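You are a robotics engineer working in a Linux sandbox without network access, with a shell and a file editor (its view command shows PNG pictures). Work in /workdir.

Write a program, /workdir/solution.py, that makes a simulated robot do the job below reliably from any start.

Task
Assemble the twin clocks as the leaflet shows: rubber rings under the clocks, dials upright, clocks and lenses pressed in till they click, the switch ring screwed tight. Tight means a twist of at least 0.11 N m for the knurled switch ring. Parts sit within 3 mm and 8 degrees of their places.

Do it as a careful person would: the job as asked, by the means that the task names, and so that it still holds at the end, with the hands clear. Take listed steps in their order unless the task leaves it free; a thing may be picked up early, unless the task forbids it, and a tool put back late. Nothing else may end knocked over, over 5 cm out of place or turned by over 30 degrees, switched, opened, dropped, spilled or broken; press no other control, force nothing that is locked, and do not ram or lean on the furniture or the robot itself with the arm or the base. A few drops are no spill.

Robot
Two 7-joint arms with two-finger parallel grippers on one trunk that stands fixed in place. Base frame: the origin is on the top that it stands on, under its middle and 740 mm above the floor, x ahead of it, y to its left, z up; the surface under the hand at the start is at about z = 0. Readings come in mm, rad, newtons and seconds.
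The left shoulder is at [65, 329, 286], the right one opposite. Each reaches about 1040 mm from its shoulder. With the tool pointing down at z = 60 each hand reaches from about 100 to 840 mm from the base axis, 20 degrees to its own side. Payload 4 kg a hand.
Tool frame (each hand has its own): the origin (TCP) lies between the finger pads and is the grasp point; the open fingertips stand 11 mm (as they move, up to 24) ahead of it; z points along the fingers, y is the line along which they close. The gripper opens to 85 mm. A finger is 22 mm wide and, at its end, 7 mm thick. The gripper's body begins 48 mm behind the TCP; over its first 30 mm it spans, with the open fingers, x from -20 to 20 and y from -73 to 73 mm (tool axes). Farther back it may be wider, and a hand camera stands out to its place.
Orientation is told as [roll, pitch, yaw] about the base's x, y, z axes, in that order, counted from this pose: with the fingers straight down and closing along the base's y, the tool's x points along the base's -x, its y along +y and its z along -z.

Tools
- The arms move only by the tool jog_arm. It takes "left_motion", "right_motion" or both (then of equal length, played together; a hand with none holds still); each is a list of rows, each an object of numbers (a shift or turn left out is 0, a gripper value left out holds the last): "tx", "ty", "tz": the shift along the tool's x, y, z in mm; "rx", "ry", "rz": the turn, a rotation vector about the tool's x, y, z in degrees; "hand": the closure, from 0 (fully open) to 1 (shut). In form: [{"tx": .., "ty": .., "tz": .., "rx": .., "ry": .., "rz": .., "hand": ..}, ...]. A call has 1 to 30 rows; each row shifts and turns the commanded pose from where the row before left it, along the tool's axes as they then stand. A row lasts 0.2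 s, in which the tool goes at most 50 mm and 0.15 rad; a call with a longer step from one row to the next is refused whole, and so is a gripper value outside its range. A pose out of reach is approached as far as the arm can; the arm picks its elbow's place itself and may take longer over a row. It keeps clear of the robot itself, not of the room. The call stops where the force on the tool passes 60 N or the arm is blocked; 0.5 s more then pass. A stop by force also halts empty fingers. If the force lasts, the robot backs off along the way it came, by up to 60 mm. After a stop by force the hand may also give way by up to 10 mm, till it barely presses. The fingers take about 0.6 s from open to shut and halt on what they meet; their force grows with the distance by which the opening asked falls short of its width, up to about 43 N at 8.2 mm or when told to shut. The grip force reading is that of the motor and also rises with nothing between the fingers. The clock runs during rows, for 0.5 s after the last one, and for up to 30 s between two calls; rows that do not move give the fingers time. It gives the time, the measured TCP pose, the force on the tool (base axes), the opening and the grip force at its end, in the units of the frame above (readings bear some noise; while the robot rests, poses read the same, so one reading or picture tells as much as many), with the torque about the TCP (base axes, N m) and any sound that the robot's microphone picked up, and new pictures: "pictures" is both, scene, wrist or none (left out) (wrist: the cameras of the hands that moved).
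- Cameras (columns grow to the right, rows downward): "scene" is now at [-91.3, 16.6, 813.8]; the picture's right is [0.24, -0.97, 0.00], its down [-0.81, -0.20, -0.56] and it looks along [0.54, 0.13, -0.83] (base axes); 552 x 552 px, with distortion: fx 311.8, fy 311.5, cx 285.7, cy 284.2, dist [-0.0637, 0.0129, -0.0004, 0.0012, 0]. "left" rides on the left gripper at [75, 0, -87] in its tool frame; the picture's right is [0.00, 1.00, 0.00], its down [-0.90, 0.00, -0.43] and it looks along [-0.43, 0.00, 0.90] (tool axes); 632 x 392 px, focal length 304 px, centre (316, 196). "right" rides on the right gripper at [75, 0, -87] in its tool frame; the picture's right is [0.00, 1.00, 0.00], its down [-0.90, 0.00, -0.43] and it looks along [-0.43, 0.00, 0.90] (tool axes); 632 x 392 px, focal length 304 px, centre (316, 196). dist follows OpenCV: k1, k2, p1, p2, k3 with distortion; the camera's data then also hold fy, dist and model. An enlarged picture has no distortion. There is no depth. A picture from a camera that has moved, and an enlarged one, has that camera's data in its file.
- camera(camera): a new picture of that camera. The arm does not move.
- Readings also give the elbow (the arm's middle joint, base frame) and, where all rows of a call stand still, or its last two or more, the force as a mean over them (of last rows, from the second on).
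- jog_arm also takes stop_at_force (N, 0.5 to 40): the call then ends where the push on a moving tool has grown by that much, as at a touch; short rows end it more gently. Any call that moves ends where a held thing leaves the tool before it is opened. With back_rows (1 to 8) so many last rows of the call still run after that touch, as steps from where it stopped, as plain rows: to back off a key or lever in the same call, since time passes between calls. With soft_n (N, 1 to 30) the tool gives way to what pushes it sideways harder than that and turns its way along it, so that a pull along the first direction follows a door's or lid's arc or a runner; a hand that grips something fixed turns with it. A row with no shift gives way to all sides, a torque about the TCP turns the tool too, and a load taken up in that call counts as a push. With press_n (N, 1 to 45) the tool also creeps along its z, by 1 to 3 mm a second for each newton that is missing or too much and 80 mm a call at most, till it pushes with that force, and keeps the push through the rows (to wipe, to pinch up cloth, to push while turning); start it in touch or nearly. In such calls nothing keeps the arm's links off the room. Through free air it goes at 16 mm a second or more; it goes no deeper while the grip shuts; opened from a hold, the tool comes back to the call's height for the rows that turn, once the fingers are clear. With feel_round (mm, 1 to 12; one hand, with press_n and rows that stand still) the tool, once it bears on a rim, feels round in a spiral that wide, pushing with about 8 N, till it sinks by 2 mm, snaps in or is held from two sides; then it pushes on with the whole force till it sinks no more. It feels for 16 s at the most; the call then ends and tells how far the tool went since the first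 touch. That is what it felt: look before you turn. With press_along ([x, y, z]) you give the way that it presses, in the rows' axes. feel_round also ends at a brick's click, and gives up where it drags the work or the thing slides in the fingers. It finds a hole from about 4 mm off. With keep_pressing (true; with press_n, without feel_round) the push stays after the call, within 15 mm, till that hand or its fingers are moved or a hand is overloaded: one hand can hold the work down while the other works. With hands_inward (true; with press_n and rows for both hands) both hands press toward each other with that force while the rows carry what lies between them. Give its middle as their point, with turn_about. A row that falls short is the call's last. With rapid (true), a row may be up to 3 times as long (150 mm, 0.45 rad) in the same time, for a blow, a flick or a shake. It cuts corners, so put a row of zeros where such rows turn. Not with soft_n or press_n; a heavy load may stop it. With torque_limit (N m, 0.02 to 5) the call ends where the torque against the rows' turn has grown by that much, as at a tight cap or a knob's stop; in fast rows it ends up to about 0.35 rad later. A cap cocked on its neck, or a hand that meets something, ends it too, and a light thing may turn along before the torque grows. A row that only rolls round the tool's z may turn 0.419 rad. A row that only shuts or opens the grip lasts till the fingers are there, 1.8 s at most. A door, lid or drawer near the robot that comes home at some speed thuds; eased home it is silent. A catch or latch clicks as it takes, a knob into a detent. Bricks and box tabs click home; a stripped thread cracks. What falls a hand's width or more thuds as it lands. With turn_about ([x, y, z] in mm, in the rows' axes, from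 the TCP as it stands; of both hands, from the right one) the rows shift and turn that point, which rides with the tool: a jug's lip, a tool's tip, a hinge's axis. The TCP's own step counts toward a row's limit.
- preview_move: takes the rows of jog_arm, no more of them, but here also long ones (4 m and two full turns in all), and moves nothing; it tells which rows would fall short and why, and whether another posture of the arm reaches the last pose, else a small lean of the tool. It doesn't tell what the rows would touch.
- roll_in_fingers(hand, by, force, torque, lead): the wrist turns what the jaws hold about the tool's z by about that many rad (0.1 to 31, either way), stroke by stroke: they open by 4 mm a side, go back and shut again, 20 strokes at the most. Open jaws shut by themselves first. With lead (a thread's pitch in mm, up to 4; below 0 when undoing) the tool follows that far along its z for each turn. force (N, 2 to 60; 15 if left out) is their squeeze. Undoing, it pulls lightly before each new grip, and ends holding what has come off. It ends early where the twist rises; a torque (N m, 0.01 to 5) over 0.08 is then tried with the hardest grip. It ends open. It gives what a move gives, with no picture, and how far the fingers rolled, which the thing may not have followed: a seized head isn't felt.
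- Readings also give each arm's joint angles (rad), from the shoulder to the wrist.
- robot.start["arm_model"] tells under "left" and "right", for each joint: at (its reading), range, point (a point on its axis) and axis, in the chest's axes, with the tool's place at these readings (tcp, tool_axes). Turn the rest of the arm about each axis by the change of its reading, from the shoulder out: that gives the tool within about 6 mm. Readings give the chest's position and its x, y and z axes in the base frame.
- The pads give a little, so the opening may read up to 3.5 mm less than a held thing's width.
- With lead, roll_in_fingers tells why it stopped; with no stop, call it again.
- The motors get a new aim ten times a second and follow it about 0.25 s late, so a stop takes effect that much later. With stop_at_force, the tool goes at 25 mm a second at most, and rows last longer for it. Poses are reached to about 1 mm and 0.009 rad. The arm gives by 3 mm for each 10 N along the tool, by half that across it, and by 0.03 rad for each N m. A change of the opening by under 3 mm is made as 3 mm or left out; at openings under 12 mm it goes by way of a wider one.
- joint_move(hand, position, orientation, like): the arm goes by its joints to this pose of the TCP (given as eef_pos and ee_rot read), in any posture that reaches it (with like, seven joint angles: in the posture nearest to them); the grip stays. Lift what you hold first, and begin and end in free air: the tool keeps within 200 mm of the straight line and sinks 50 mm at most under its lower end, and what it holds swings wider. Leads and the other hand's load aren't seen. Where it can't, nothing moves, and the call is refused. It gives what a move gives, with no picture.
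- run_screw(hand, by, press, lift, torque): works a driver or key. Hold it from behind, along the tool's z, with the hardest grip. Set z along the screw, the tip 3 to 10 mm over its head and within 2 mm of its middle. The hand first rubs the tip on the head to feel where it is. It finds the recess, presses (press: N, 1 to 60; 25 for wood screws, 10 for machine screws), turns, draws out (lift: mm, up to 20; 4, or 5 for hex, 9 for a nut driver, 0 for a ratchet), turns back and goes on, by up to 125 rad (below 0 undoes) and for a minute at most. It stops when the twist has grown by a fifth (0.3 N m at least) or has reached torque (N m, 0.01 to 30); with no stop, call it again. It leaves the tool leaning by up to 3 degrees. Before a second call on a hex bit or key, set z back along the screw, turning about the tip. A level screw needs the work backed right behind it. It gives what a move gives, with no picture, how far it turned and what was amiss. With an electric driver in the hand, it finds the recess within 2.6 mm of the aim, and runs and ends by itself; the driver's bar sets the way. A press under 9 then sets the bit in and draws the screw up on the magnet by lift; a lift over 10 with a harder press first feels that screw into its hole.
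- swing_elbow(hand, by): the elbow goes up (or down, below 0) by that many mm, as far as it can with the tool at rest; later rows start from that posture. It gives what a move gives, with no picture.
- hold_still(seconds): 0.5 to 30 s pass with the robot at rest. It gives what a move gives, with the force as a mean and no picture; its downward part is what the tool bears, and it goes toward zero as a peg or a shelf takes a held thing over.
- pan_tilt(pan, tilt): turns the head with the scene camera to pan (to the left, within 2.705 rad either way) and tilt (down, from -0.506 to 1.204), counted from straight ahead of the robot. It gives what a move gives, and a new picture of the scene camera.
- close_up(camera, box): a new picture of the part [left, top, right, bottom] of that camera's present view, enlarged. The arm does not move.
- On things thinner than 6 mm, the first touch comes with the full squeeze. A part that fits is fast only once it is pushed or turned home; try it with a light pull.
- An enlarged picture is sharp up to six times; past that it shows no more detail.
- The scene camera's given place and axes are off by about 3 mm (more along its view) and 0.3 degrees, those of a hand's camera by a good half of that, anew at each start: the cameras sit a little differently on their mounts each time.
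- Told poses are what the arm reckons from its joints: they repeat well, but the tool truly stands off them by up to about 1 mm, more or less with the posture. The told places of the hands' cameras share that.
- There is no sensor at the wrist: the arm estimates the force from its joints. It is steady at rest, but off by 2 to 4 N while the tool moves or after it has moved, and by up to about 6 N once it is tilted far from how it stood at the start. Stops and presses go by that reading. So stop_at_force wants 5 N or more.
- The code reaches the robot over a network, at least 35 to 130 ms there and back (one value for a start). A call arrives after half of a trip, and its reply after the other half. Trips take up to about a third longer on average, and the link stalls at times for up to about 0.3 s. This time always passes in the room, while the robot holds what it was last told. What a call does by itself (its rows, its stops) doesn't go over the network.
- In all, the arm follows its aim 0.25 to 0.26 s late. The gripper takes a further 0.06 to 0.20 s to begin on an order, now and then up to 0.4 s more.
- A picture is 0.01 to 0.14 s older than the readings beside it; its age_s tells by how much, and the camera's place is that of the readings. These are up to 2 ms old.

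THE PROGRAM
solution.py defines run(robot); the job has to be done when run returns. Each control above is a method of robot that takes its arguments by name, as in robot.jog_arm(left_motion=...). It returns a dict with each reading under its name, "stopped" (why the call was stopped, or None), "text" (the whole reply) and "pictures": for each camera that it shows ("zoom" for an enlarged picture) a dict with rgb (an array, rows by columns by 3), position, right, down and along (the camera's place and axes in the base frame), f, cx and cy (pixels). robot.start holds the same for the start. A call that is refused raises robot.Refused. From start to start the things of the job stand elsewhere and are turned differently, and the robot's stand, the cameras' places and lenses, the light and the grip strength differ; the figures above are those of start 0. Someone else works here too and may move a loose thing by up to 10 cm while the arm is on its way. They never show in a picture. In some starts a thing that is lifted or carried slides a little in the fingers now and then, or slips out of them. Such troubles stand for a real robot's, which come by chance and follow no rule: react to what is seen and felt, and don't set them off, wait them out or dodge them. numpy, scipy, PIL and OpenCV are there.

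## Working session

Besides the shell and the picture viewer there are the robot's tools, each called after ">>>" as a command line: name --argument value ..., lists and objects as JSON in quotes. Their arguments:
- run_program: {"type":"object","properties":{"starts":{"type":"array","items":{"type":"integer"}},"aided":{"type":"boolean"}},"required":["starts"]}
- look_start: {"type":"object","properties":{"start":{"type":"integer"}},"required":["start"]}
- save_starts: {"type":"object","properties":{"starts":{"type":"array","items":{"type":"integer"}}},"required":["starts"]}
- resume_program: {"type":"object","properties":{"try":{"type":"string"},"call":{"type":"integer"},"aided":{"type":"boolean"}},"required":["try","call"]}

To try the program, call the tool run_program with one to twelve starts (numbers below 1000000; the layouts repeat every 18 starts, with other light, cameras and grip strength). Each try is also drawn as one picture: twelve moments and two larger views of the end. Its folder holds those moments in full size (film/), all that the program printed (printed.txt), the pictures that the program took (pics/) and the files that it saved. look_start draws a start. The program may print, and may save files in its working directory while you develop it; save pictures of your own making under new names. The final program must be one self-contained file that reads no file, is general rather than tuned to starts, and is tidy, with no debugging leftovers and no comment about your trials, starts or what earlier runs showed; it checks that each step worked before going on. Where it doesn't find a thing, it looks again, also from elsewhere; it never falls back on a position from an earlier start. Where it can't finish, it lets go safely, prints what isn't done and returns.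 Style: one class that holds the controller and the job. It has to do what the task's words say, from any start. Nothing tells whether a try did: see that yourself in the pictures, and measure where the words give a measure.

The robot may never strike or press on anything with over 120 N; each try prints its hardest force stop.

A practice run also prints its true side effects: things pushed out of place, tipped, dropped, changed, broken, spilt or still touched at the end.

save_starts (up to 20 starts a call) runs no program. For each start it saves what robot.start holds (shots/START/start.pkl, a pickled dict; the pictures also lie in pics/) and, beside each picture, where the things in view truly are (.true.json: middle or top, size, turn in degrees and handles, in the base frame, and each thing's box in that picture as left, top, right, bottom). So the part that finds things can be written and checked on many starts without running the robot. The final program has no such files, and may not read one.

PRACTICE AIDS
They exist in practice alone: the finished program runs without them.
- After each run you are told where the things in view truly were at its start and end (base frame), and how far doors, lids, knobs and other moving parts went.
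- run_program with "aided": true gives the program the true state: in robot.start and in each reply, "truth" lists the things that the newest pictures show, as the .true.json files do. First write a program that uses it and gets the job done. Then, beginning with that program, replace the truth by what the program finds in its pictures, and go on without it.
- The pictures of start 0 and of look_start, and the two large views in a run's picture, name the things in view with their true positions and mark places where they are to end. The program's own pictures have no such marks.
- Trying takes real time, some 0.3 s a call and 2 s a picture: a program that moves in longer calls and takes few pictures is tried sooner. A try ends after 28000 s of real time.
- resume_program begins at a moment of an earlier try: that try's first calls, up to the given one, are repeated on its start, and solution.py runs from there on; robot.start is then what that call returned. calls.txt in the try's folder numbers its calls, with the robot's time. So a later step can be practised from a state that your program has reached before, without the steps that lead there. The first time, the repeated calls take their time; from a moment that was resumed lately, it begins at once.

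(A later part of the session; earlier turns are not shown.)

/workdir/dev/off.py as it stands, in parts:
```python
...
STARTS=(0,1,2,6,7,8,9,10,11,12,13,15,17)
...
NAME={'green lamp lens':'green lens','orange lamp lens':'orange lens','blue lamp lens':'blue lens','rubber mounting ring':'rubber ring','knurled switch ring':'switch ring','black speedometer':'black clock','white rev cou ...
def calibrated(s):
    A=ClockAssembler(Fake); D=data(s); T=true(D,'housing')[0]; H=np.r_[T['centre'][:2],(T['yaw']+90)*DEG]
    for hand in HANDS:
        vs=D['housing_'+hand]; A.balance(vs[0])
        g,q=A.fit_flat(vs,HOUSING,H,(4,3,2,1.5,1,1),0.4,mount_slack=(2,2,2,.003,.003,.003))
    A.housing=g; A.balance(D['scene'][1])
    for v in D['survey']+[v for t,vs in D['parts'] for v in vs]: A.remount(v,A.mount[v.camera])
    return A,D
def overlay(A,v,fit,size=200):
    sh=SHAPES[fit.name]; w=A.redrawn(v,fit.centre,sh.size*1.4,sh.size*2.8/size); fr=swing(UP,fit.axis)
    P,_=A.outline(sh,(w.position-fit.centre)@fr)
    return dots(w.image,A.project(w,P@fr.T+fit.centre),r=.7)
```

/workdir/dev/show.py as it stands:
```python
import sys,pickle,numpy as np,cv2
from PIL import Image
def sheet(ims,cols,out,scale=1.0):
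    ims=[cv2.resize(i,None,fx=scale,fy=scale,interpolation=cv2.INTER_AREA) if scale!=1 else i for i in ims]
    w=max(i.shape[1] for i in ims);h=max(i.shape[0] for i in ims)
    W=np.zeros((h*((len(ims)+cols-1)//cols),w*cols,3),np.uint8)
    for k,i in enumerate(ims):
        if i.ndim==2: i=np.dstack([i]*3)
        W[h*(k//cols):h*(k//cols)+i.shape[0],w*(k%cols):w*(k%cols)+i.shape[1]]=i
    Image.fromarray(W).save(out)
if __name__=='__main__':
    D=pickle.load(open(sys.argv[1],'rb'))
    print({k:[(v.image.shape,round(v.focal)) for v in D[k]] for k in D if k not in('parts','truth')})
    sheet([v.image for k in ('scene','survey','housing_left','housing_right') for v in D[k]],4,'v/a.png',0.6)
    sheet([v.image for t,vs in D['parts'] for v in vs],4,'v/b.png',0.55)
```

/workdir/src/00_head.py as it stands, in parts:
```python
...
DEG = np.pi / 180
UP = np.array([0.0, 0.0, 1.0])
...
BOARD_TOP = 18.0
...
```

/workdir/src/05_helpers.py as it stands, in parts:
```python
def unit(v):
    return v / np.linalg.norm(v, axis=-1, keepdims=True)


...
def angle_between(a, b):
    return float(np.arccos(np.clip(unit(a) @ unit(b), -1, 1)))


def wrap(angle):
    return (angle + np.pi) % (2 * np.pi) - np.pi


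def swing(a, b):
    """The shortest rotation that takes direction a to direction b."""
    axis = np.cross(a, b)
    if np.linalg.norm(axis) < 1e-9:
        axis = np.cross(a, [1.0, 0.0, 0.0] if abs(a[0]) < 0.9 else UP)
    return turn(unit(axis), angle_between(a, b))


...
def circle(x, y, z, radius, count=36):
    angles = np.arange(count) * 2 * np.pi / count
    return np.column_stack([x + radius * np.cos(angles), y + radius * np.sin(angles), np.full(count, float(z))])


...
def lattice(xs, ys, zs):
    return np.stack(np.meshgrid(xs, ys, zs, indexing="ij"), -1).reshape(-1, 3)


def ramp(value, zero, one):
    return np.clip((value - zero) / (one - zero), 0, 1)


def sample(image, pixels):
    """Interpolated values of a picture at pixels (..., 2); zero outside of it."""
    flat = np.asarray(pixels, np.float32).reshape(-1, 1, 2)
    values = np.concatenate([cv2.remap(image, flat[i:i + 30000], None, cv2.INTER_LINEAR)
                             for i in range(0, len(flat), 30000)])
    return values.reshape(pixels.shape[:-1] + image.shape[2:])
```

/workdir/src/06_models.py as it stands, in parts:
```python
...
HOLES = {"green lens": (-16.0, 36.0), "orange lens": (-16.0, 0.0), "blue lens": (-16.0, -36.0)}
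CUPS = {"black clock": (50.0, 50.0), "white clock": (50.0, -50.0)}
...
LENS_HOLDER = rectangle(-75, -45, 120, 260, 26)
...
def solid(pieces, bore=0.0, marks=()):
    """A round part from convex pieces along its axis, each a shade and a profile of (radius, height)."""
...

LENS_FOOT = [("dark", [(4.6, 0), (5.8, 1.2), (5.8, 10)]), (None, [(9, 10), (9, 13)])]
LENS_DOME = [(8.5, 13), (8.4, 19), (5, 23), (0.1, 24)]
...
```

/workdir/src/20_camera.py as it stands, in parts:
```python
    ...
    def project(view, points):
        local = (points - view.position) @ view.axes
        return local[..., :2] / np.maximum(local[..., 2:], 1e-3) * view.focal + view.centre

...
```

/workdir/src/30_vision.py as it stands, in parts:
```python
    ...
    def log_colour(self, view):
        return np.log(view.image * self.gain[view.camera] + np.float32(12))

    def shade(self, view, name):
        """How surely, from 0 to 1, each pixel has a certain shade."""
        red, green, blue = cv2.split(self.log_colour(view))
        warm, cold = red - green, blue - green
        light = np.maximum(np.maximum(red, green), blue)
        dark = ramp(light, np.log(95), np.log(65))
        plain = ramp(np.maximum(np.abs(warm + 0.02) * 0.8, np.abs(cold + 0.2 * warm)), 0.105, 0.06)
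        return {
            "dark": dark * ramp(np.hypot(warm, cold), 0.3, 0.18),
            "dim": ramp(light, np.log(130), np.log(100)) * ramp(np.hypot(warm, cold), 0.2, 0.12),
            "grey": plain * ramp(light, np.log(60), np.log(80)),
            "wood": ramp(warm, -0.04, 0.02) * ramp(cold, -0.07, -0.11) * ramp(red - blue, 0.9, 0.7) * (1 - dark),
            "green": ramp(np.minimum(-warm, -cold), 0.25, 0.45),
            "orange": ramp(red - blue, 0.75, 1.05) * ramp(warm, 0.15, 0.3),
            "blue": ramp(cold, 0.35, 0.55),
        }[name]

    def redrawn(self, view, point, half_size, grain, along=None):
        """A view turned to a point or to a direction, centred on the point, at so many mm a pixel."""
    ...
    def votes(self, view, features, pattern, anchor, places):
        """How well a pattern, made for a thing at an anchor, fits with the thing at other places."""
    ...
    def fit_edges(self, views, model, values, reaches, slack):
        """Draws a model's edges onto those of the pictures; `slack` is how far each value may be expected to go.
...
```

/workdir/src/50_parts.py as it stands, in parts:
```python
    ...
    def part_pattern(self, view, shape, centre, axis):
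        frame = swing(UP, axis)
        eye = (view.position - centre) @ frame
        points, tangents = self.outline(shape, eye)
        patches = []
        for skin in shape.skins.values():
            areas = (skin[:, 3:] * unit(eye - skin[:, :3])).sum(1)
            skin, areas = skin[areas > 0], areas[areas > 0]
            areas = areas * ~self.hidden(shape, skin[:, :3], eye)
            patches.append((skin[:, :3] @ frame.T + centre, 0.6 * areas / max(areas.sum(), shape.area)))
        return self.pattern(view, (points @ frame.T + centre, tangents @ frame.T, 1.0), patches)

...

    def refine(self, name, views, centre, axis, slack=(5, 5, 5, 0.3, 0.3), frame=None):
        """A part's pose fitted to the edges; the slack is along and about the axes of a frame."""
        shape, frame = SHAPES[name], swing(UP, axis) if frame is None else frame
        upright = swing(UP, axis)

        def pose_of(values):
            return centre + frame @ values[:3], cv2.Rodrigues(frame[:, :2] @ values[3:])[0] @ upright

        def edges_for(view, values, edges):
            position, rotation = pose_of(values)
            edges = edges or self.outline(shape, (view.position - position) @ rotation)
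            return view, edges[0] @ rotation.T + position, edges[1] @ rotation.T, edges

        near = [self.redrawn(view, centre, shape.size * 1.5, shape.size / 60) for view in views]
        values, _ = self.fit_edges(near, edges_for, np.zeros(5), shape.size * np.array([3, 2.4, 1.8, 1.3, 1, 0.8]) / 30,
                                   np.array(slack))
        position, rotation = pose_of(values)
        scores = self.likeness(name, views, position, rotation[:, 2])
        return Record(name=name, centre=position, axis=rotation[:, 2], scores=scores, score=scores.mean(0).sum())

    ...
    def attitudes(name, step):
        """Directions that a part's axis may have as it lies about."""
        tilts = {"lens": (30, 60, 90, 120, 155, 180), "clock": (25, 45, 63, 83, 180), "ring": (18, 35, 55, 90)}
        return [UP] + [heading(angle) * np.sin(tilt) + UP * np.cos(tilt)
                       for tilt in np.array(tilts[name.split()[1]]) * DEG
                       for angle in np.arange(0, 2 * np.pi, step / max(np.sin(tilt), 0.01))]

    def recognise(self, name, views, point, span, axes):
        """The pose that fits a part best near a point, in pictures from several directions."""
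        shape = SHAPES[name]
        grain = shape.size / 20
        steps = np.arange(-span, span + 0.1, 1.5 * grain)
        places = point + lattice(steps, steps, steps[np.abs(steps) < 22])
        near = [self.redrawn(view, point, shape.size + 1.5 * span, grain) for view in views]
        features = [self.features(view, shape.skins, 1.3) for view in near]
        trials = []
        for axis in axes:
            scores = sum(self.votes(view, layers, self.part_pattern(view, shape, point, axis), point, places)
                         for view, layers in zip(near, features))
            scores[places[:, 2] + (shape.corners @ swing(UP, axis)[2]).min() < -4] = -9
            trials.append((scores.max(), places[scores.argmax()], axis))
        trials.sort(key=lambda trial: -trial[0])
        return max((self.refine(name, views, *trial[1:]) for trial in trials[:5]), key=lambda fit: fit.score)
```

```bash
cd /workdir && python3 - <<'EOF'
p='src/06_models.py'; s=open(p).read()
i=s.index("LENS_FOOT =")
s=s[:i]+'''LENS_FOOT = [("dark", [(5.0, 0), (5.6, 1.2), (5.6, 10)]), (None, [(9, 10), (9, 13)])]
LENS_DOME = [(8.5, 13), (8.5, 19.4), (5, 23), (0.1, 24)]
CLOCK = solid([("metal", [(23.5, 0), (23.5, 34)]), ("metal", [(27.7, 34), (27.7, 45.5), (27, 47.9)]),
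               ("plain", [(24.9, 47.9), (24.9, 48)])], marks=[(2.7, 48)])
SHAPES = {
    **{name: solid(LENS_FOOT + [(name.split()[0], LENS_DOME)]) for name in HOLES},
    "switch ring": solid([(None, [(15.6, 0), (15.6, 9.3)]), ("plain", [(15.2, 9.9), (15.2, 10)])], bore=10.6),
    "rubber ring": solid([("dark", [(28, 0), (29.5, 1), (29.5, 10), (28, 11)])], bore=24.7),
    **{name: CLOCK for name in CUPS},
}

# What shows a part from afar: a shade, the band of radii that has it, the bands that lack it, and how high that is.
SIGNS = {
    **{name: (name.split()[0], (0, 6), [(13, 18)], 15) for name in HOLES},
    "stem": ("dark", (0, 4), [(10, 15)], 15),
    "switch ring": ("plain", (11, 15), [(0, 6), (20, 25)], 10),
    "rubber ring": ("dark", (24, 30), [(0, 15), (37, 42)], 6),
    "clock": ("plain", (0, 22), [(38, 46)], 40),
}
'''
open(p,'w').write(s)
p='src/30_vision.py'; s=open(p).read()
s=s.replace('''            "grey": plain * ramp(light, np.log(60), np.log(80)),
''','''            "plain": plain,
            "metal": 0.5 + 0.5 * plain,
            "grey": plain * ramp(light, np.log(60), np.log(80)),
''')
open(p,'w').write(s)
p='src/50_parts.py'; s=open(p).read()
s=s.replace('''            patches.append((skin[:, :3] @ frame.T + centre, 0.6 * areas / max(areas.sum(), shape.area)))
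''','''            patches.append((skin[:, :3] @ frame.T + centre, areas))
        whole = max(sum(areas.sum() for _, areas in patches), shape.area)
        patches = [(skin, 0.6 * areas / whole) for skin, areas in patches]
''')
i=s.index("    def recognise(")
s=s[:i]+'''    def standing(self, name, views, centre):
        """The fit of a part that stands upright on the table, the board or its holder."""
        fit = self.refine(name, views, centre, UP, (5, 5, 5, 1e-4, 1e-4))
        levels = np.array([0, BOARD_TOP, LENS_HOLDER[0, 2]]) + SHAPES[name].height / 2
        level = levels[np.abs(levels - fit.centre[2]).argmin()]
        if abs(level - fit.centre[2]) < 3:
            fit = self.refine(name, views, np.r_[fit.centre[:2], level], UP, (2, 2, 0.01, 1e-4, 1e-4))
            fit.score += 0.12
        return fit

    def recognise(self, name, views, point, span=20):
        """The pose that fits a part best near a point, in pictures from several directions."""
        shape = SHAPES[name]
        grain = shape.size / 20
        steps = np.arange(-span, span + 0.1, 1.5 * grain)
        places = point + lattice(steps, steps, np.arange(-22, 22, 1.5 * grain))
        near = [self.redrawn(view, point, shape.size + 1.5 * span, grain) for view in views]
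        features = [self.features(view, shape.skins, 1.3) for view in near]
        trials = []
        for axis in self.attitudes(name, 18 * DEG):
            scores = sum(self.votes(view, layers, self.part_pattern(view, shape, point, axis), point, places)
                         for view, layers in zip(near, features))
            scores[places[:, 2] + (shape.corners @ swing(UP, axis)[2]).min() < -4] = -9
            trials.append((scores.max(), places[scores.argmax()], axis))
        fits = [self.standing(name, views, trials[0][1])]
        trials.sort(key=lambda trial: -trial[0])
        fits += [self.refine(name, views, *trial[1:]) for trial in trials[:6]]
        return max(fits, key=lambda fit: fit.score)

    def read_dial(self, views, clock):
        """The direction of a clock's needle, how clearly it shows, and which of the clocks this is."""
        frame = swing(UP, clock.axis)
        spokes = circle(0, 0, 0, 1, 360) @ frame.T
        dial = clock.centre + 23.5 * clock.axis + np.arange(5, 20, 0.5)[:, None, None] * spokes
        redness, marks = 0, 0
        for view in views:
            view = self.redrawn(view, dial.mean((0, 1)), 30, 0.25)
            colour = sample(self.log_colour(view), self.project(view, dial))
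            red = colour @ [1, -0.5, -0.5]
            redness = redness + (red - np.median(red)).mean(0) / len(views)
            light = (255 * ramp(np.exp(colour[..., 1]), 0, 300)).astype(np.uint8)
            marks += np.mean((light - cv2.medianBlur(light, 19).astype(float)) ** 3)
        around = (redness.argmax() + np.arange(-8, 9)) % 360
        needle = unit(np.maximum(redness[around] - redness.max() / 2, 0) @ spokes[around])
        return needle, float(redness.max()), "black clock" if marks > 0 else "white clock"

'''
open(p,'w').write(s)
EOF
cat > dev/t.py <<'EOF'
from off import *
ims=[]; rng=np.random.default_rng(0); stat={}
for s in STARTS:
    A,D=calibrated(s)
    for t,vs in D['parts']:
        n=NAME[t['name']]; t0=time.time(); c=np.array(t['centre'])
        f=A.recognise(n,vs[:2],c+rng.uniform(-8,8,3))
        tilt=angle_between(f.axis,UP)/DEG; e=f.centre-c
        bad=np.abs(e).max()>1.8 or abs(tilt-t['tilt'])>5; x=''
        if 'clock' in n:
            nd,cl,who=A.read_dial(vs[:2],f); err=wrap(np.arctan2(nd[1],nd[0])-(t['yaw']+225)*DEG)/DEG
            x='%s %.2f %.1f'%(who,cl,err)
            if t['tilt']==0: stat.setdefault('needle',[]).append([err,cl,who==n,0,cl,0,0]); bad|=who!=n or abs(err)>2
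        stat.setdefault(n,[]).append(np.r_[e,abs(tilt-t['tilt']),f.scores.mean(0),f.score])
        if bad or t['tilt']:
            print(s,n,e,'tilt %.0f/%d'%(tilt,t['tilt']),f.scores.ravel(),x,'BAD'*int(bad))
            if bad: ims+=[overlay(A,v,f) for v in vs[:2]]
for n,a in stat.items(): a=np.array(a); print(n,'median',np.median(a,0),'std',a.std(0)[:4],'min',a.min(0)[4:])
if ims: sheet(ims,8,'v/a.png',1)
EOF
python3 dev/t.py
```

```text
0 blue lens [-0.06  0.7   0.58] tilt 180/180 [0.67 0.21 0.76 0.25]  
1 orange lens [ 0.89 -0.24  2.24] tilt 19/0 [0.61 0.31 0.87 0.41]  BAD
2 orange lens [0.   0.65 0.57] tilt 91/90 [0.42 0.41 0.63 0.39]  
2 green lens [-0.61  0.18  0.65] tilt 92/90 [0.64 0.54 0.57 0.29]  
6 white clock [-0.28  1.07 -0.31] tilt 83/83 [0.48 0.43 0.57 0.15] black clock 0.10 -40.4 
7 black clock [-5.34  1.07 -1.95] tilt 16/0 [0.75 0.46 0.72 0.32] black clock 0.32 -8.5 BAD
7 white clock [ 0.49  1.43 -0.59] tilt 65/66 [0.54 0.5  0.54 0.48] white clock 0.27 42.4 
7 blue lens [-1.16  0.92  1.45] tilt 6/0 [0.82 0.46 0.7  0.4 ]  BAD
8 rubber ring [-0.52  0.33  0.33] tilt 34/35 [0.79 0.52 0.78 0.52]  
9 white clock [-0.07  0.33 -0.32] tilt 60/61 [0.53 0.48 0.56 0.46] white clock 0.31 26.6 
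11 black clock [-1.81 -0.01 -3.75] tilt 6/0 [0.72 0.55 0.65 0.54] black clock 0.44 4.4 BAD
11 blue lens [1.17 0.51 0.58] tilt 97/94 [0.75 0.41 0.68 0.5 ]  
11 rubber ring [0.52 0.07 0.02] tilt 31/32 [0.82 0.53 0.79 0.52]  
12 black clock [-1.3  -0.98 -0.  ] tilt 0/0 [0.71 0.52 0.65 0.53] black clock 0.60 -2.8 BAD
12 orange lens [ 0.49 -1.44 -0.21] tilt 91/90 [0.7  0.34 0.7  0.31]  
13 rubber ring [ 1.    0.57 -0.57] tilt 27/29 [0.74 0.54 0.79 0.55]  
15 white clock [-0.69 -0.25 -2.04] tilt 83/83 [0.56 0.39 0.62 0.47] white clock 0.05 -30.4 BAD
15 green lens [-0.95  1.14  3.23] tilt 0/0 [0.52 0.3  0.64 0.43]  BAD
15 orange lens [ 0.8  -0.11 -0.38] tilt 157/157 [ 0.72 -0.1   0.78  0.22]  
17 rubber ring [1.14 0.25 0.28] tilt 34/35 [0.81 0.51 0.79 0.47]  
needle median [-0.4   0.57  1.    0.    0.57  0.    0.  ] std [2.14 0.16 0.   0.  ] min [0.29 0.   0.  ]
black clock median [-0.09 -0.    0.    0.    0.7   0.52  1.31] std [1.5  0.62 1.09 4.52] min [0.67 0.35 1.12]
switch ring median [-0.23  0.33  0.    0.    0.55  0.37  1.04] std [0.54 0.46 0.   0.  ] min [0.51 0.03 0.86]
white clock median [ 0.14  0.42 -0.    0.    0.65  0.49  1.27] std [0.45 0.61 0.55 0.26] min [0.52 0.29 0.81]
green lens median [-0.61  0.18  0.    0.    0.72  0.39  1.22] std [0.57 0.6  0.86 0.41] min [0.56 0.36 0.94]
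orange lens median [ 0.15 -0.02  0.    0.    0.74  0.42  1.19] std [0.72 0.74 0.63 4.96] min [0.52 0.06 0.81]
blue lens median [-0.09  0.47  0.    0.    0.76  0.46  1.31] std [0.74 0.55 0.64 2.  ] min [0.7  0.23 0.95]
rubber ring median [-0.28  0.47 -0.5   0.    0.9   0.5   1.49] std [0.89 0.66 0.23 0.46] min [0.76 0.35 1.29]
```

```bash
cd /workdir && python3 - <<'EOF'
p='src/50_parts.py'; s=open(p).read()
s=s.replace("def refine(self, name, views, centre, axis, slack=(5, 5, 5, 0.3, 0.3), frame=None):","def refine(self, name, views, centre, axis, slack=(5, 5, 5, 0.3, 0.3), frame=None, rough=True):")
s=s.replace('''        values, _ = self.fit_edges(near, edges_for, np.zeros(5), shape.size * np.array([3, 2.4, 1.8, 1.3, 1, 0.8]) / 30,
                                   np.array(slack))
''','''        reaches = shape.size / 30 * np.array([3, 2.4, 1.8, 1.3] * rough + [1, 0.8, 0.8])
        values, _ = self.fit_edges(near, edges_for, np.zeros(5), reaches, np.array(slack))
''')
i=s.index("    def standing("); j=s.index("    def read_dial(")
s=s[:i]+'''    def best_places(self, name, views, point, places, axes, grain):
        """For each direction of a part's axis, the best of some places near a point; the best of them first."""
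        shape = SHAPES[name]
        span = np.linalg.norm(places - point, axis=1).max()
        near = [self.redrawn(view, point, shape.size + span, grain) for view in views]
        features = [self.features(view, shape.skins, 1.3) for view in near]
        trials = []
        for axis in axes:
            scores = sum(self.votes(view, layers, self.part_pattern(view, shape, point, axis), point, places)
                         for view, layers in zip(near, features))
            scores[places[:, 2] + (shape.corners @ swing(UP, axis)[2]).min() < -4] = -9
            trials.append((scores.max(), places[scores.argmax()], axis))
        return [trial[1:] for trial in sorted(trials, key=lambda trial: -trial[0])]

    def standing(self, name, views, point, level, span):
        """The best fit of a part that stands upright on some level near a point."""
        shape = SHAPES[name]
        point, steps = np.r_[point[:2], level + shape.height / 2], np.arange(-span, span, shape.size / 50)
        centre, _ = self.best_places(name, views, point, point + lattice(steps, steps, [0]), [UP], shape.size / 50)[0]
        return self.refine(name, views, centre, UP, (2, 2, 0.01, 1e-4, 1e-4), rough=False)

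    def recognise(self, name, views, point, span=20):
        """The pose that fits a part best near a point, in pictures from several directions."""
        grain = SHAPES[name].size / 20
        steps = np.arange(-span, span + 0.1, 1.5 * grain)
        places = point + lattice(steps, steps, np.arange(-22, 22, 1.5 * grain))
        trials = self.best_places(name, views, point, places, self.attitudes(name, 18 * DEG), grain)
        free, upright = (max(fits, key=lambda fit: fit.score) for fits in (
            [self.refine(name, views, *trial) for trial in trials[:6]],
            [self.standing(name, views, point, level, span) for level in (0, BOARD_TOP, LENS_HOLDER[0, 2])]))
        allowance = 0.25 if angle_between(free.axis, UP) < 25 * DEG else 0.05
        return upright if upright.score + allowance > free.score else free

'''+s[j:]
open(p,'w').write(s)
EOF
time python3 dev/t.py | grep -v "^[0-9].*rubber.*\] *$"
```

```text
0 blue lens [-0.07  0.67  0.69] tilt 180/180 [0.66 0.2  0.76 0.25]  
2 orange lens [0.02 0.65 0.56] tilt 91/90 [0.41 0.41 0.63 0.39]  
2 green lens [-0.61  0.17  0.65] tilt 92/90 [0.64 0.54 0.57 0.29]  
6 white clock [-0.28  1.09 -0.33] tilt 83/83 [0.48 0.43 0.57 0.15] black clock 0.10 -40.4 
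7 white clock [ 0.49  1.46 -0.56] tilt 65/66 [0.54 0.5  0.54 0.48] white clock 0.27 42.3 
9 white clock [-0.01  0.34 -0.32] tilt 60/61 [0.53 0.48 0.57 0.46] white clock 0.31 26.8 
11 blue lens [1.15 0.49 0.56] tilt 97/94 [0.75 0.41 0.67 0.5 ]  
12 black clock [-1.39 -0.96  0.  ] tilt 0/0 [0.71 0.52 0.65 0.53] black clock 0.60 -2.9 BAD
12 white clock [ 0.73  0.62 -0.  ] tilt 0/0 [0.61 0.53 0.56 0.54] white clock 0.39 9.3 BAD
12 orange lens [ 0.47 -1.43 -0.22] tilt 91/90 [0.7  0.33 0.7  0.31]  
15 white clock [-0.69 -0.3  -1.99] tilt 83/83 [0.56 0.39 0.61 0.47] white clock 0.05 -30.4 BAD
15 orange lens [ 0.8  -0.09 -0.4 ] tilt 157/157 [ 0.72 -0.1   0.79  0.22]  
17 green lens [-0.23  1.89  0.  ] tilt 0/0 [0.54 0.41 0.53 0.43]  BAD
needle median [-0.36  0.52  1.    0.    0.52  0.    0.  ] std [2.17 0.15 0.   0.  ] min [0.29 0.   0.  ]
black clock median [0.02 0.41 0.   0.   0.7  0.52 1.21] std [0.49 0.65 0.   0.  ] min [0.67 0.35 1.06]
switch ring median [-0.25  0.26  0.    0.    0.56  0.37  0.92] std [0.58 0.6  0.   0.  ] min [0.49 0.03 0.74]
white clock median [ 0.18  0.6  -0.    0.    0.65  0.49  1.14] std [0.39 0.56 0.53 0.28] min [0.52 0.29 0.81]
green lens median [-0.3   0.21  0.    0.    0.71  0.39  1.1 ] std [0.52 0.75 0.17 0.43] min [0.54 0.35 0.94]
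orange lens median [ 0.11 -0.04  0.    0.    0.7   0.42  1.09] std [0.69 0.82 0.2  0.46] min [0.52 0.06 0.81]
blue lens median [-0.12  0.49  0.    0.    0.71  0.46  1.19] std [0.79 0.53 0.23 0.8 ] min [0.63 0.23 0.93]
rubber ring median [-0.28  0.47 -0.5   0.    0.9   0.5   1.37] std [0.89 0.66 0.22 0.49] min [0.76 0.36 1.22]
real	1m56.908s
user	1m54.680s
sys	0m1.217s
```

```bash
cd /workdir && cat > dev/t2.py <<'EOF'
from off import *
ims=[]
for s,key in ((12,'rev'),(12,'speed'),(17,'green'),(15,'rev')):
    A,D=calibrated(s)
    t,vs=[p for p in D['parts'] if key in p[0]['name']][0]; n=NAME[t['name']]; c=np.array(t['centre'],float)
    f=A.recognise(n,vs[:2],c+2); print(t['yaw'],f.centre-c,[np.round(v.position) for v in vs],A.mount[vs[0].camera])
    if 'clock' in n:
        for v in vs: nd=A.read_dial([v],f); print(wrap(np.arctan2(nd[0][1],nd[0][0])-(t['yaw']+225)*DEG)/DEG,nd[1:])
    ims+=[overlay(A,v,f,350) for v in vs[:2]]
sheet(ims,4,'v/a.png',1)
EOF
python3 dev/t2.py
```

```text
-115.0 [-1.03 -0.56  0.  ] [array([315., -37., 235.]), array([ 344., -150.,  235.])] [ 0.14  1.4  -0.99 -0.   -0.   -0.  ]
-0.1007812823289366 (0.9922345876693726, 'white clock')
-0.19613865088927843 (0.5051787296930949, 'white clock')
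-69.0 [-1.21 -0.67  0.  ] [array([ 304., -143.,  232.]), array([ 303., -249.,  232.])] [ 0.14  1.4  -0.99 -0.   -0.   -0.  ]
-1.2279584360763531 (0.9453541398048401, 'black clock')
-2.0371069939215642 (0.2721998294194539, 'black clock')
-140.0 [-0.04  1.57  0.  ] [array([341., 316., 227.]), array([224., 221., 203.])] [ 2.29 -0.16 -2.4   0.    0.    0.  ]
-105.0 [-0.7  -0.27 -2.13] [array([499., -46., 214.]), array([ 466., -161.,  215.]), array([341., -26., 250.])] [-0.45 -0.26 -0.7   0.    0.    0.  ]
-30.460359709258334 (0.11006991465886434, 'white clock')
-39.48800560670929 (0.021779704093933105, 'white clock')
-40.79530787393376 (0.021485090255737305, 'black clock')
```

View /workdir/v/a.png

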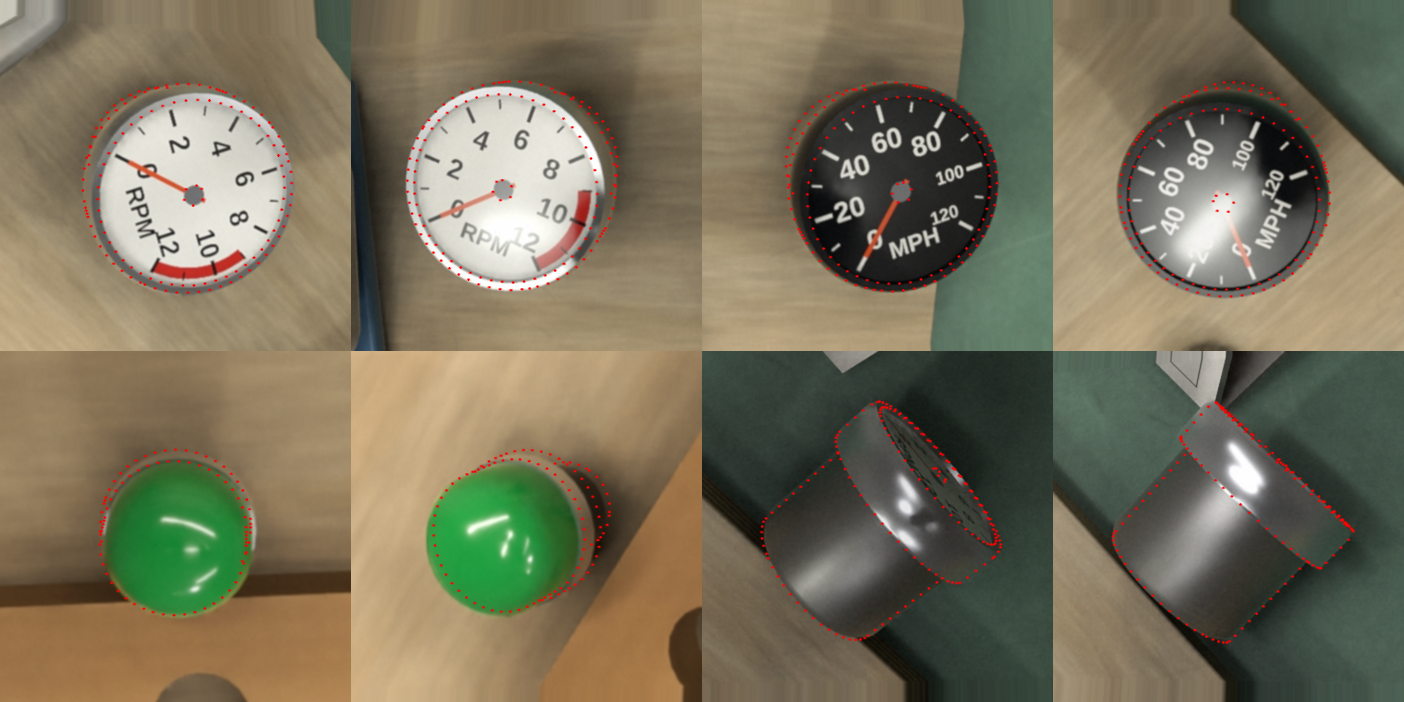

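```bash
cd /workdir && wc -l src/*.py && cat src/00_head.py src/05_helpers.py src/06_models.py src/08_class.py
```

```text
   41 src/00_head.py
   71 src/05_helpers.py
   80 src/06_models.py
   15 src/08_class.py
  214 src/10_motion.py
   95 src/20_camera.py
  123 src/30_vision.py
   43 src/40_bench.py
  126 src/50_parts.py
  808 total
"""Assembles the twin clocks: lamp lenses, switch ring, rubber rings, clocks.

Lengths are in mm and angles in radians. A pose is a position with a rotation
matrix; a part's pose is the middle of its foot with the direction of its axis.
"""
import itertools
from types import SimpleNamespace as Record

import cv2
import numpy as np
from scipy.optimize import least_squares, minimize
from scipy.spatial.transform import Rotation

DEG = np.pi / 180
UP = np.array([0.0, 0.0, 1.0])
HANDS = ("left", "right")
SIDE = {"left": 1, "right": -1}

# The robot.
TOOL_DOWN = np.diag([-1.0, 1.0, -1.0])
FULL_OPENING = 85.3
TIP_REACH = ([0, 17, 34, 51, 68, 85.3], [24.1, 24.4, 23.2, 20.8, 16.7, 10.9])
PAD_HALF_WIDTH = 11.0
PAD_THICKNESS = 7.0
CAMERA_AT = np.array([75.0, 0.0, -87.0])
CAMERA_PITCH = 25.46 * DEG
CAMERA_AXES = np.array([[0, -np.cos(CAMERA_PITCH), -np.sin(CAMERA_PITCH)],
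                        [1, 0, 0],
                        [0, -np.sin(CAMERA_PITCH), np.cos(CAMERA_PITCH)]])
CAMERA_FOCAL, CAMERA_SIZE = 304.0, np.array([632, 392])
UPPER_ARM, FOREARM, WRIST_TO_TCP = 421.0, 314.0, 310.0
SHOULDER = {hand: np.array([62.0, 330.0 * side, 286.0]) for hand, side in SIDE.items()}
COLUMN_RADIUS = 50.0
PARKING = {hand: np.array([310.0, 520.0 * side, 290.0]) for hand, side in SIDE.items()}
SHELF_FRONT, SHELF_UNDERSIDE, WRIST_RADIUS = 440.0, 580.0, 60.0

# The map of heights that moves are checked against.
MAP_ORIGIN, MAP_CELL, MAP_SHAPE = np.array([-200.0, -800.0]), 2.0, (550, 800)
BOARD_TOP = 18.0
WOOD = np.array([180.0, 165.0, 139.0])
LEAFLET_LEAN = 27 * DEG


def unit(v):
    return v / np.linalg.norm(v, axis=-1, keepdims=True)


def turn(axis, angle):
    return Rotation.from_rotvec(np.asarray(axis, float) * angle).as_matrix()


def heading(angle):
    return np.array([np.cos(angle), np.sin(angle), 0.0])


def angle_between(a, b):
    return float(np.arccos(np.clip(unit(a) @ unit(b), -1, 1)))


def wrap(angle):
    return (angle + np.pi) % (2 * np.pi) - np.pi


def swing(a, b):
    """The shortest rotation that takes direction a to direction b."""
    axis = np.cross(a, b)
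    if np.linalg.norm(axis) < 1e-9:
        axis = np.cross(a, [1.0, 0.0, 0.0] if abs(a[0]) < 0.9 else UP)
    return turn(unit(axis), angle_between(a, b))


def tip_reach(width):
    return float(np.interp(width, *TIP_REACH))


def circle(x, y, z, radius, count=36):
    angles = np.arange(count) * 2 * np.pi / count
    return np.column_stack([x + radius * np.cos(angles), y + radius * np.sin(angles), np.full(count, float(z))])


def rectangle(x0, x1, y0, y1, z):
    return np.array([[x0, y0, z], [x1, y0, z], [x1, y1, z], [x0, y1, z]], float)


def along_loops(loops, spacing):
    """Evenly spaced points on closed polygons, with their tangents."""
    points, tangents = [], []
    for loop in loops:
        sides = np.roll(loop, -1, 0) - loop
        lengths = np.linalg.norm(sides, axis=1) + 1e-9
        ends = np.cumsum(lengths)
        marks = np.arange(spacing / 2, ends[-1], spacing)
        side = np.searchsorted(ends, marks)
        tangents.append(sides[side] / lengths[side, None])
        points.append(loop[side] + tangents[-1] * (marks - ends[side] + lengths[side])[:, None])
    return np.vstack(points), np.vstack(tangents)


def lattice(xs, ys, zs):
    return np.stack(np.meshgrid(xs, ys, zs, indexing="ij"), -1).reshape(-1, 3)


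def ramp(value, zero, one):
    return np.clip((value - zero) / (one - zero), 0, 1)


def sample(image, pixels):
    """Interpolated values of a picture at pixels (..., 2); zero outside of it."""
    flat = np.asarray(pixels, np.float32).reshape(-1, 1, 2)
    values = np.concatenate([cv2.remap(image, flat[i:i + 30000], None, cv2.INTER_LINEAR)
                             for i in range(0, len(flat), 30000)])
    return values.reshape(pixels.shape[:-1] + image.shape[2:])


def flat_model(loops, **patches):
    """A thing that stands flat: its edges, and for some shades the points that have and that lack them."""
    return Record(edges=along_loops(loops, 3.0), shades=list(patches), patches=[
        (np.vstack([inside, outside]), np.r_[np.full(len(inside), 0.5 / len(inside)),
                                             np.full(len(outside), -0.5 / len(outside))])
        for inside, outside in patches.values()])


def border(*sides):
    return along_loops([rectangle(*sides)], 6.0)[0]


def on_leaflet(points):
    return points[:, :1] * [np.sin(LEAFLET_LEAN), 0, np.cos(LEAFLET_LEAN)] + points[:, 1:2] * [0, 1, 0]


# The housing's x runs from the switch to the cups, the board's and the leaflet's away from the robot.
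HOLES = {"green lens": (-16.0, 36.0), "orange lens": (-16.0, 0.0), "blue lens": (-16.0, -36.0)}
CUPS = {"black clock": (50.0, 50.0), "white clock": (50.0, -50.0)}
SWITCH = (-67.0, 0.0)
BAR_TOP, SWITCH_TOP, CUP_LEDGE, CUP_RIM = 77.3, 95.0, 94.0, 100.0
HOUSING_BODY = np.array([[-93, -24, 66], [-2, -86, 66], [72, -86, 66], [72, 86, 66], [-2, 86, 66], [-93, 24, 66]], float)
HOUSING = flat_model(
    [rectangle(-39, -4, -54, 54, BAR_TOP), circle(*SWITCH, SWITCH_TOP, 9.1)]
    + [circle(*hole, BAR_TOP, 6.0) for hole in HOLES.values()]
    + [circle(*cup, z, radius) for cup in CUPS.values()
       for z, radius in ((CUP_RIM, 33.8), (CUP_RIM - 1.4, 30.4), (CUP_LEDGE, 24.7))],
    dim=(lattice(np.arange(-32, -6, 4), np.arange(-50, 51, 4), [BAR_TOP]), border(-53, 8, -66, 66, 66)),
    grey=(along_loops([HOUSING_BODY * [0.85, 0.85, 1]], 4.0)[0], along_loops([HOUSING_BODY * [1.25, 1.25, 0.7]], 4.0)[0]))
BOARD = flat_model([rectangle(-110, 110, -280, 280, BOARD_TOP)],
                   wood=(border(-102, 102, -272, 272, BOARD_TOP), border(-124, 124, -294, 294, BOARD_TOP)))
LENS_HOLDER = rectangle(-75, -45, 120, 260, 26)
LEAFLET = flat_model([on_leaflet(rectangle(0, 297, -210, 210, 0))],
                     grey=(on_leaflet(border(7, 120, -203, 203, 0)), on_leaflet(border(-10, 120, -220, 220, 0))))


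def solid(pieces, bore=0.0, marks=()):
    """A round part from convex pieces along its axis, each a shade and a profile of (radius, height)."""
    profile = np.array([corner for _, corners in pieces for corner in corners], float)
    shape = Record(bore=bore, profile=profile, radius=profile[:, 0].max(), height=profile[-1, 1], rims=[], skins={})
    shape.size = np.hypot(shape.radius, shape.height / 2)
    middle = UP * shape.height / 2
    spacing = min(shape.radius - bore, shape.height) / 5
    for shade, corners in pieces:
        shape.rims.append(np.vstack([circle(0, 0, z, r) for r, z in corners]) - middle)
        section = np.array([(bore, 0, corners[0][1]), *[(r, 0, z) for r, z in corners], (bore, 0, corners[-1][1])])
        for (r, _, z), (outward, _, upward) in zip(*along_loops([section], spacing)):
            if shade and r > 0.3:
                ring = circle(0, 0, z, r, int(np.ceil(2 * np.pi * r / spacing)))
                normals = np.column_stack([ring[:, :2] / r * upward, np.full(len(ring), -outward)])
                shape.skins.setdefault(shade, []).append(np.hstack([ring - middle, normals * spacing ** 2]))
    shape.skins = {shade: np.vstack(rings) for shade, rings in shape.skins.items()}
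    shape.corners = np.vstack(shape.rims)
    marks = [(bore, 0), (bore, shape.height)] if bore else marks
    shape.marks = [circle(0, 0, z, r) - middle for r, z in marks]
    shape.area = np.pi * (shape.radius ** 2 - bore ** 2)
    return shape


LENS_FOOT = [("dark", [(5.0, 0), (5.6, 1.2), (5.6, 10)]), (None, [(9, 10), (9, 13)])]
LENS_DOME = [(8.5, 13), (8.5, 19.4), (5, 23), (0.1, 24)]
CLOCK = solid([("metal", [(23.5, 0), (23.5, 34)]), ("metal", [(27.7, 34), (27.7, 45.5), (27, 47.9)]),
               ("plain", [(24.9, 47.9), (24.9, 48)])], marks=[(2.7, 48)])
SHAPES = {
    **{name: solid(LENS_FOOT + [(name.split()[0], LENS_DOME)]) for name in HOLES},
    "switch ring": solid([(None, [(15.6, 0), (15.6, 9.3)]), ("plain", [(15.2, 9.9), (15.2, 10)])], bore=10.6),
    "rubber ring": solid([("dark", [(28, 0), (29.5, 1), (29.5, 10), (28, 11)])], bore=24.7),
    **{name: CLOCK for name in CUPS},
}

# What shows a part from afar: a shade, the band of radii that has it, the bands that lack it, and how high that is.
SIGNS = {
    **{name: (name.split()[0], (0, 6), [(13, 18)], 15) for name in HOLES},
    "stem": ("dark", (0, 4), [(10, 15)], 15),
    "switch ring": ("plain", (11, 15), [(0, 6), (20, 25)], 10),
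    "rubber ring": ("dark", (24, 30), [(0, 15), (37, 42)], 6),
    "clock": ("plain", (0, 22), [(38, 46)], 40),
}


class Setback(Exception):
    """A step did not work out; the job looks again and tries anew."""


class ClockAssembler:
    def __init__(self, robot):
        self.robot = robot
        self.state = robot.start
        self.mount = {camera: np.zeros(6) for camera in HANDS + ("scene",)}
        self.load = {hand: np.zeros((0, 3)) for hand in HANDS}
        self.heights = np.zeros(MAP_SHAPE, np.float32)
        self.gain = {camera: np.array([0.96, 1.0, 1.08], np.float32) for camera in self.mount}
```

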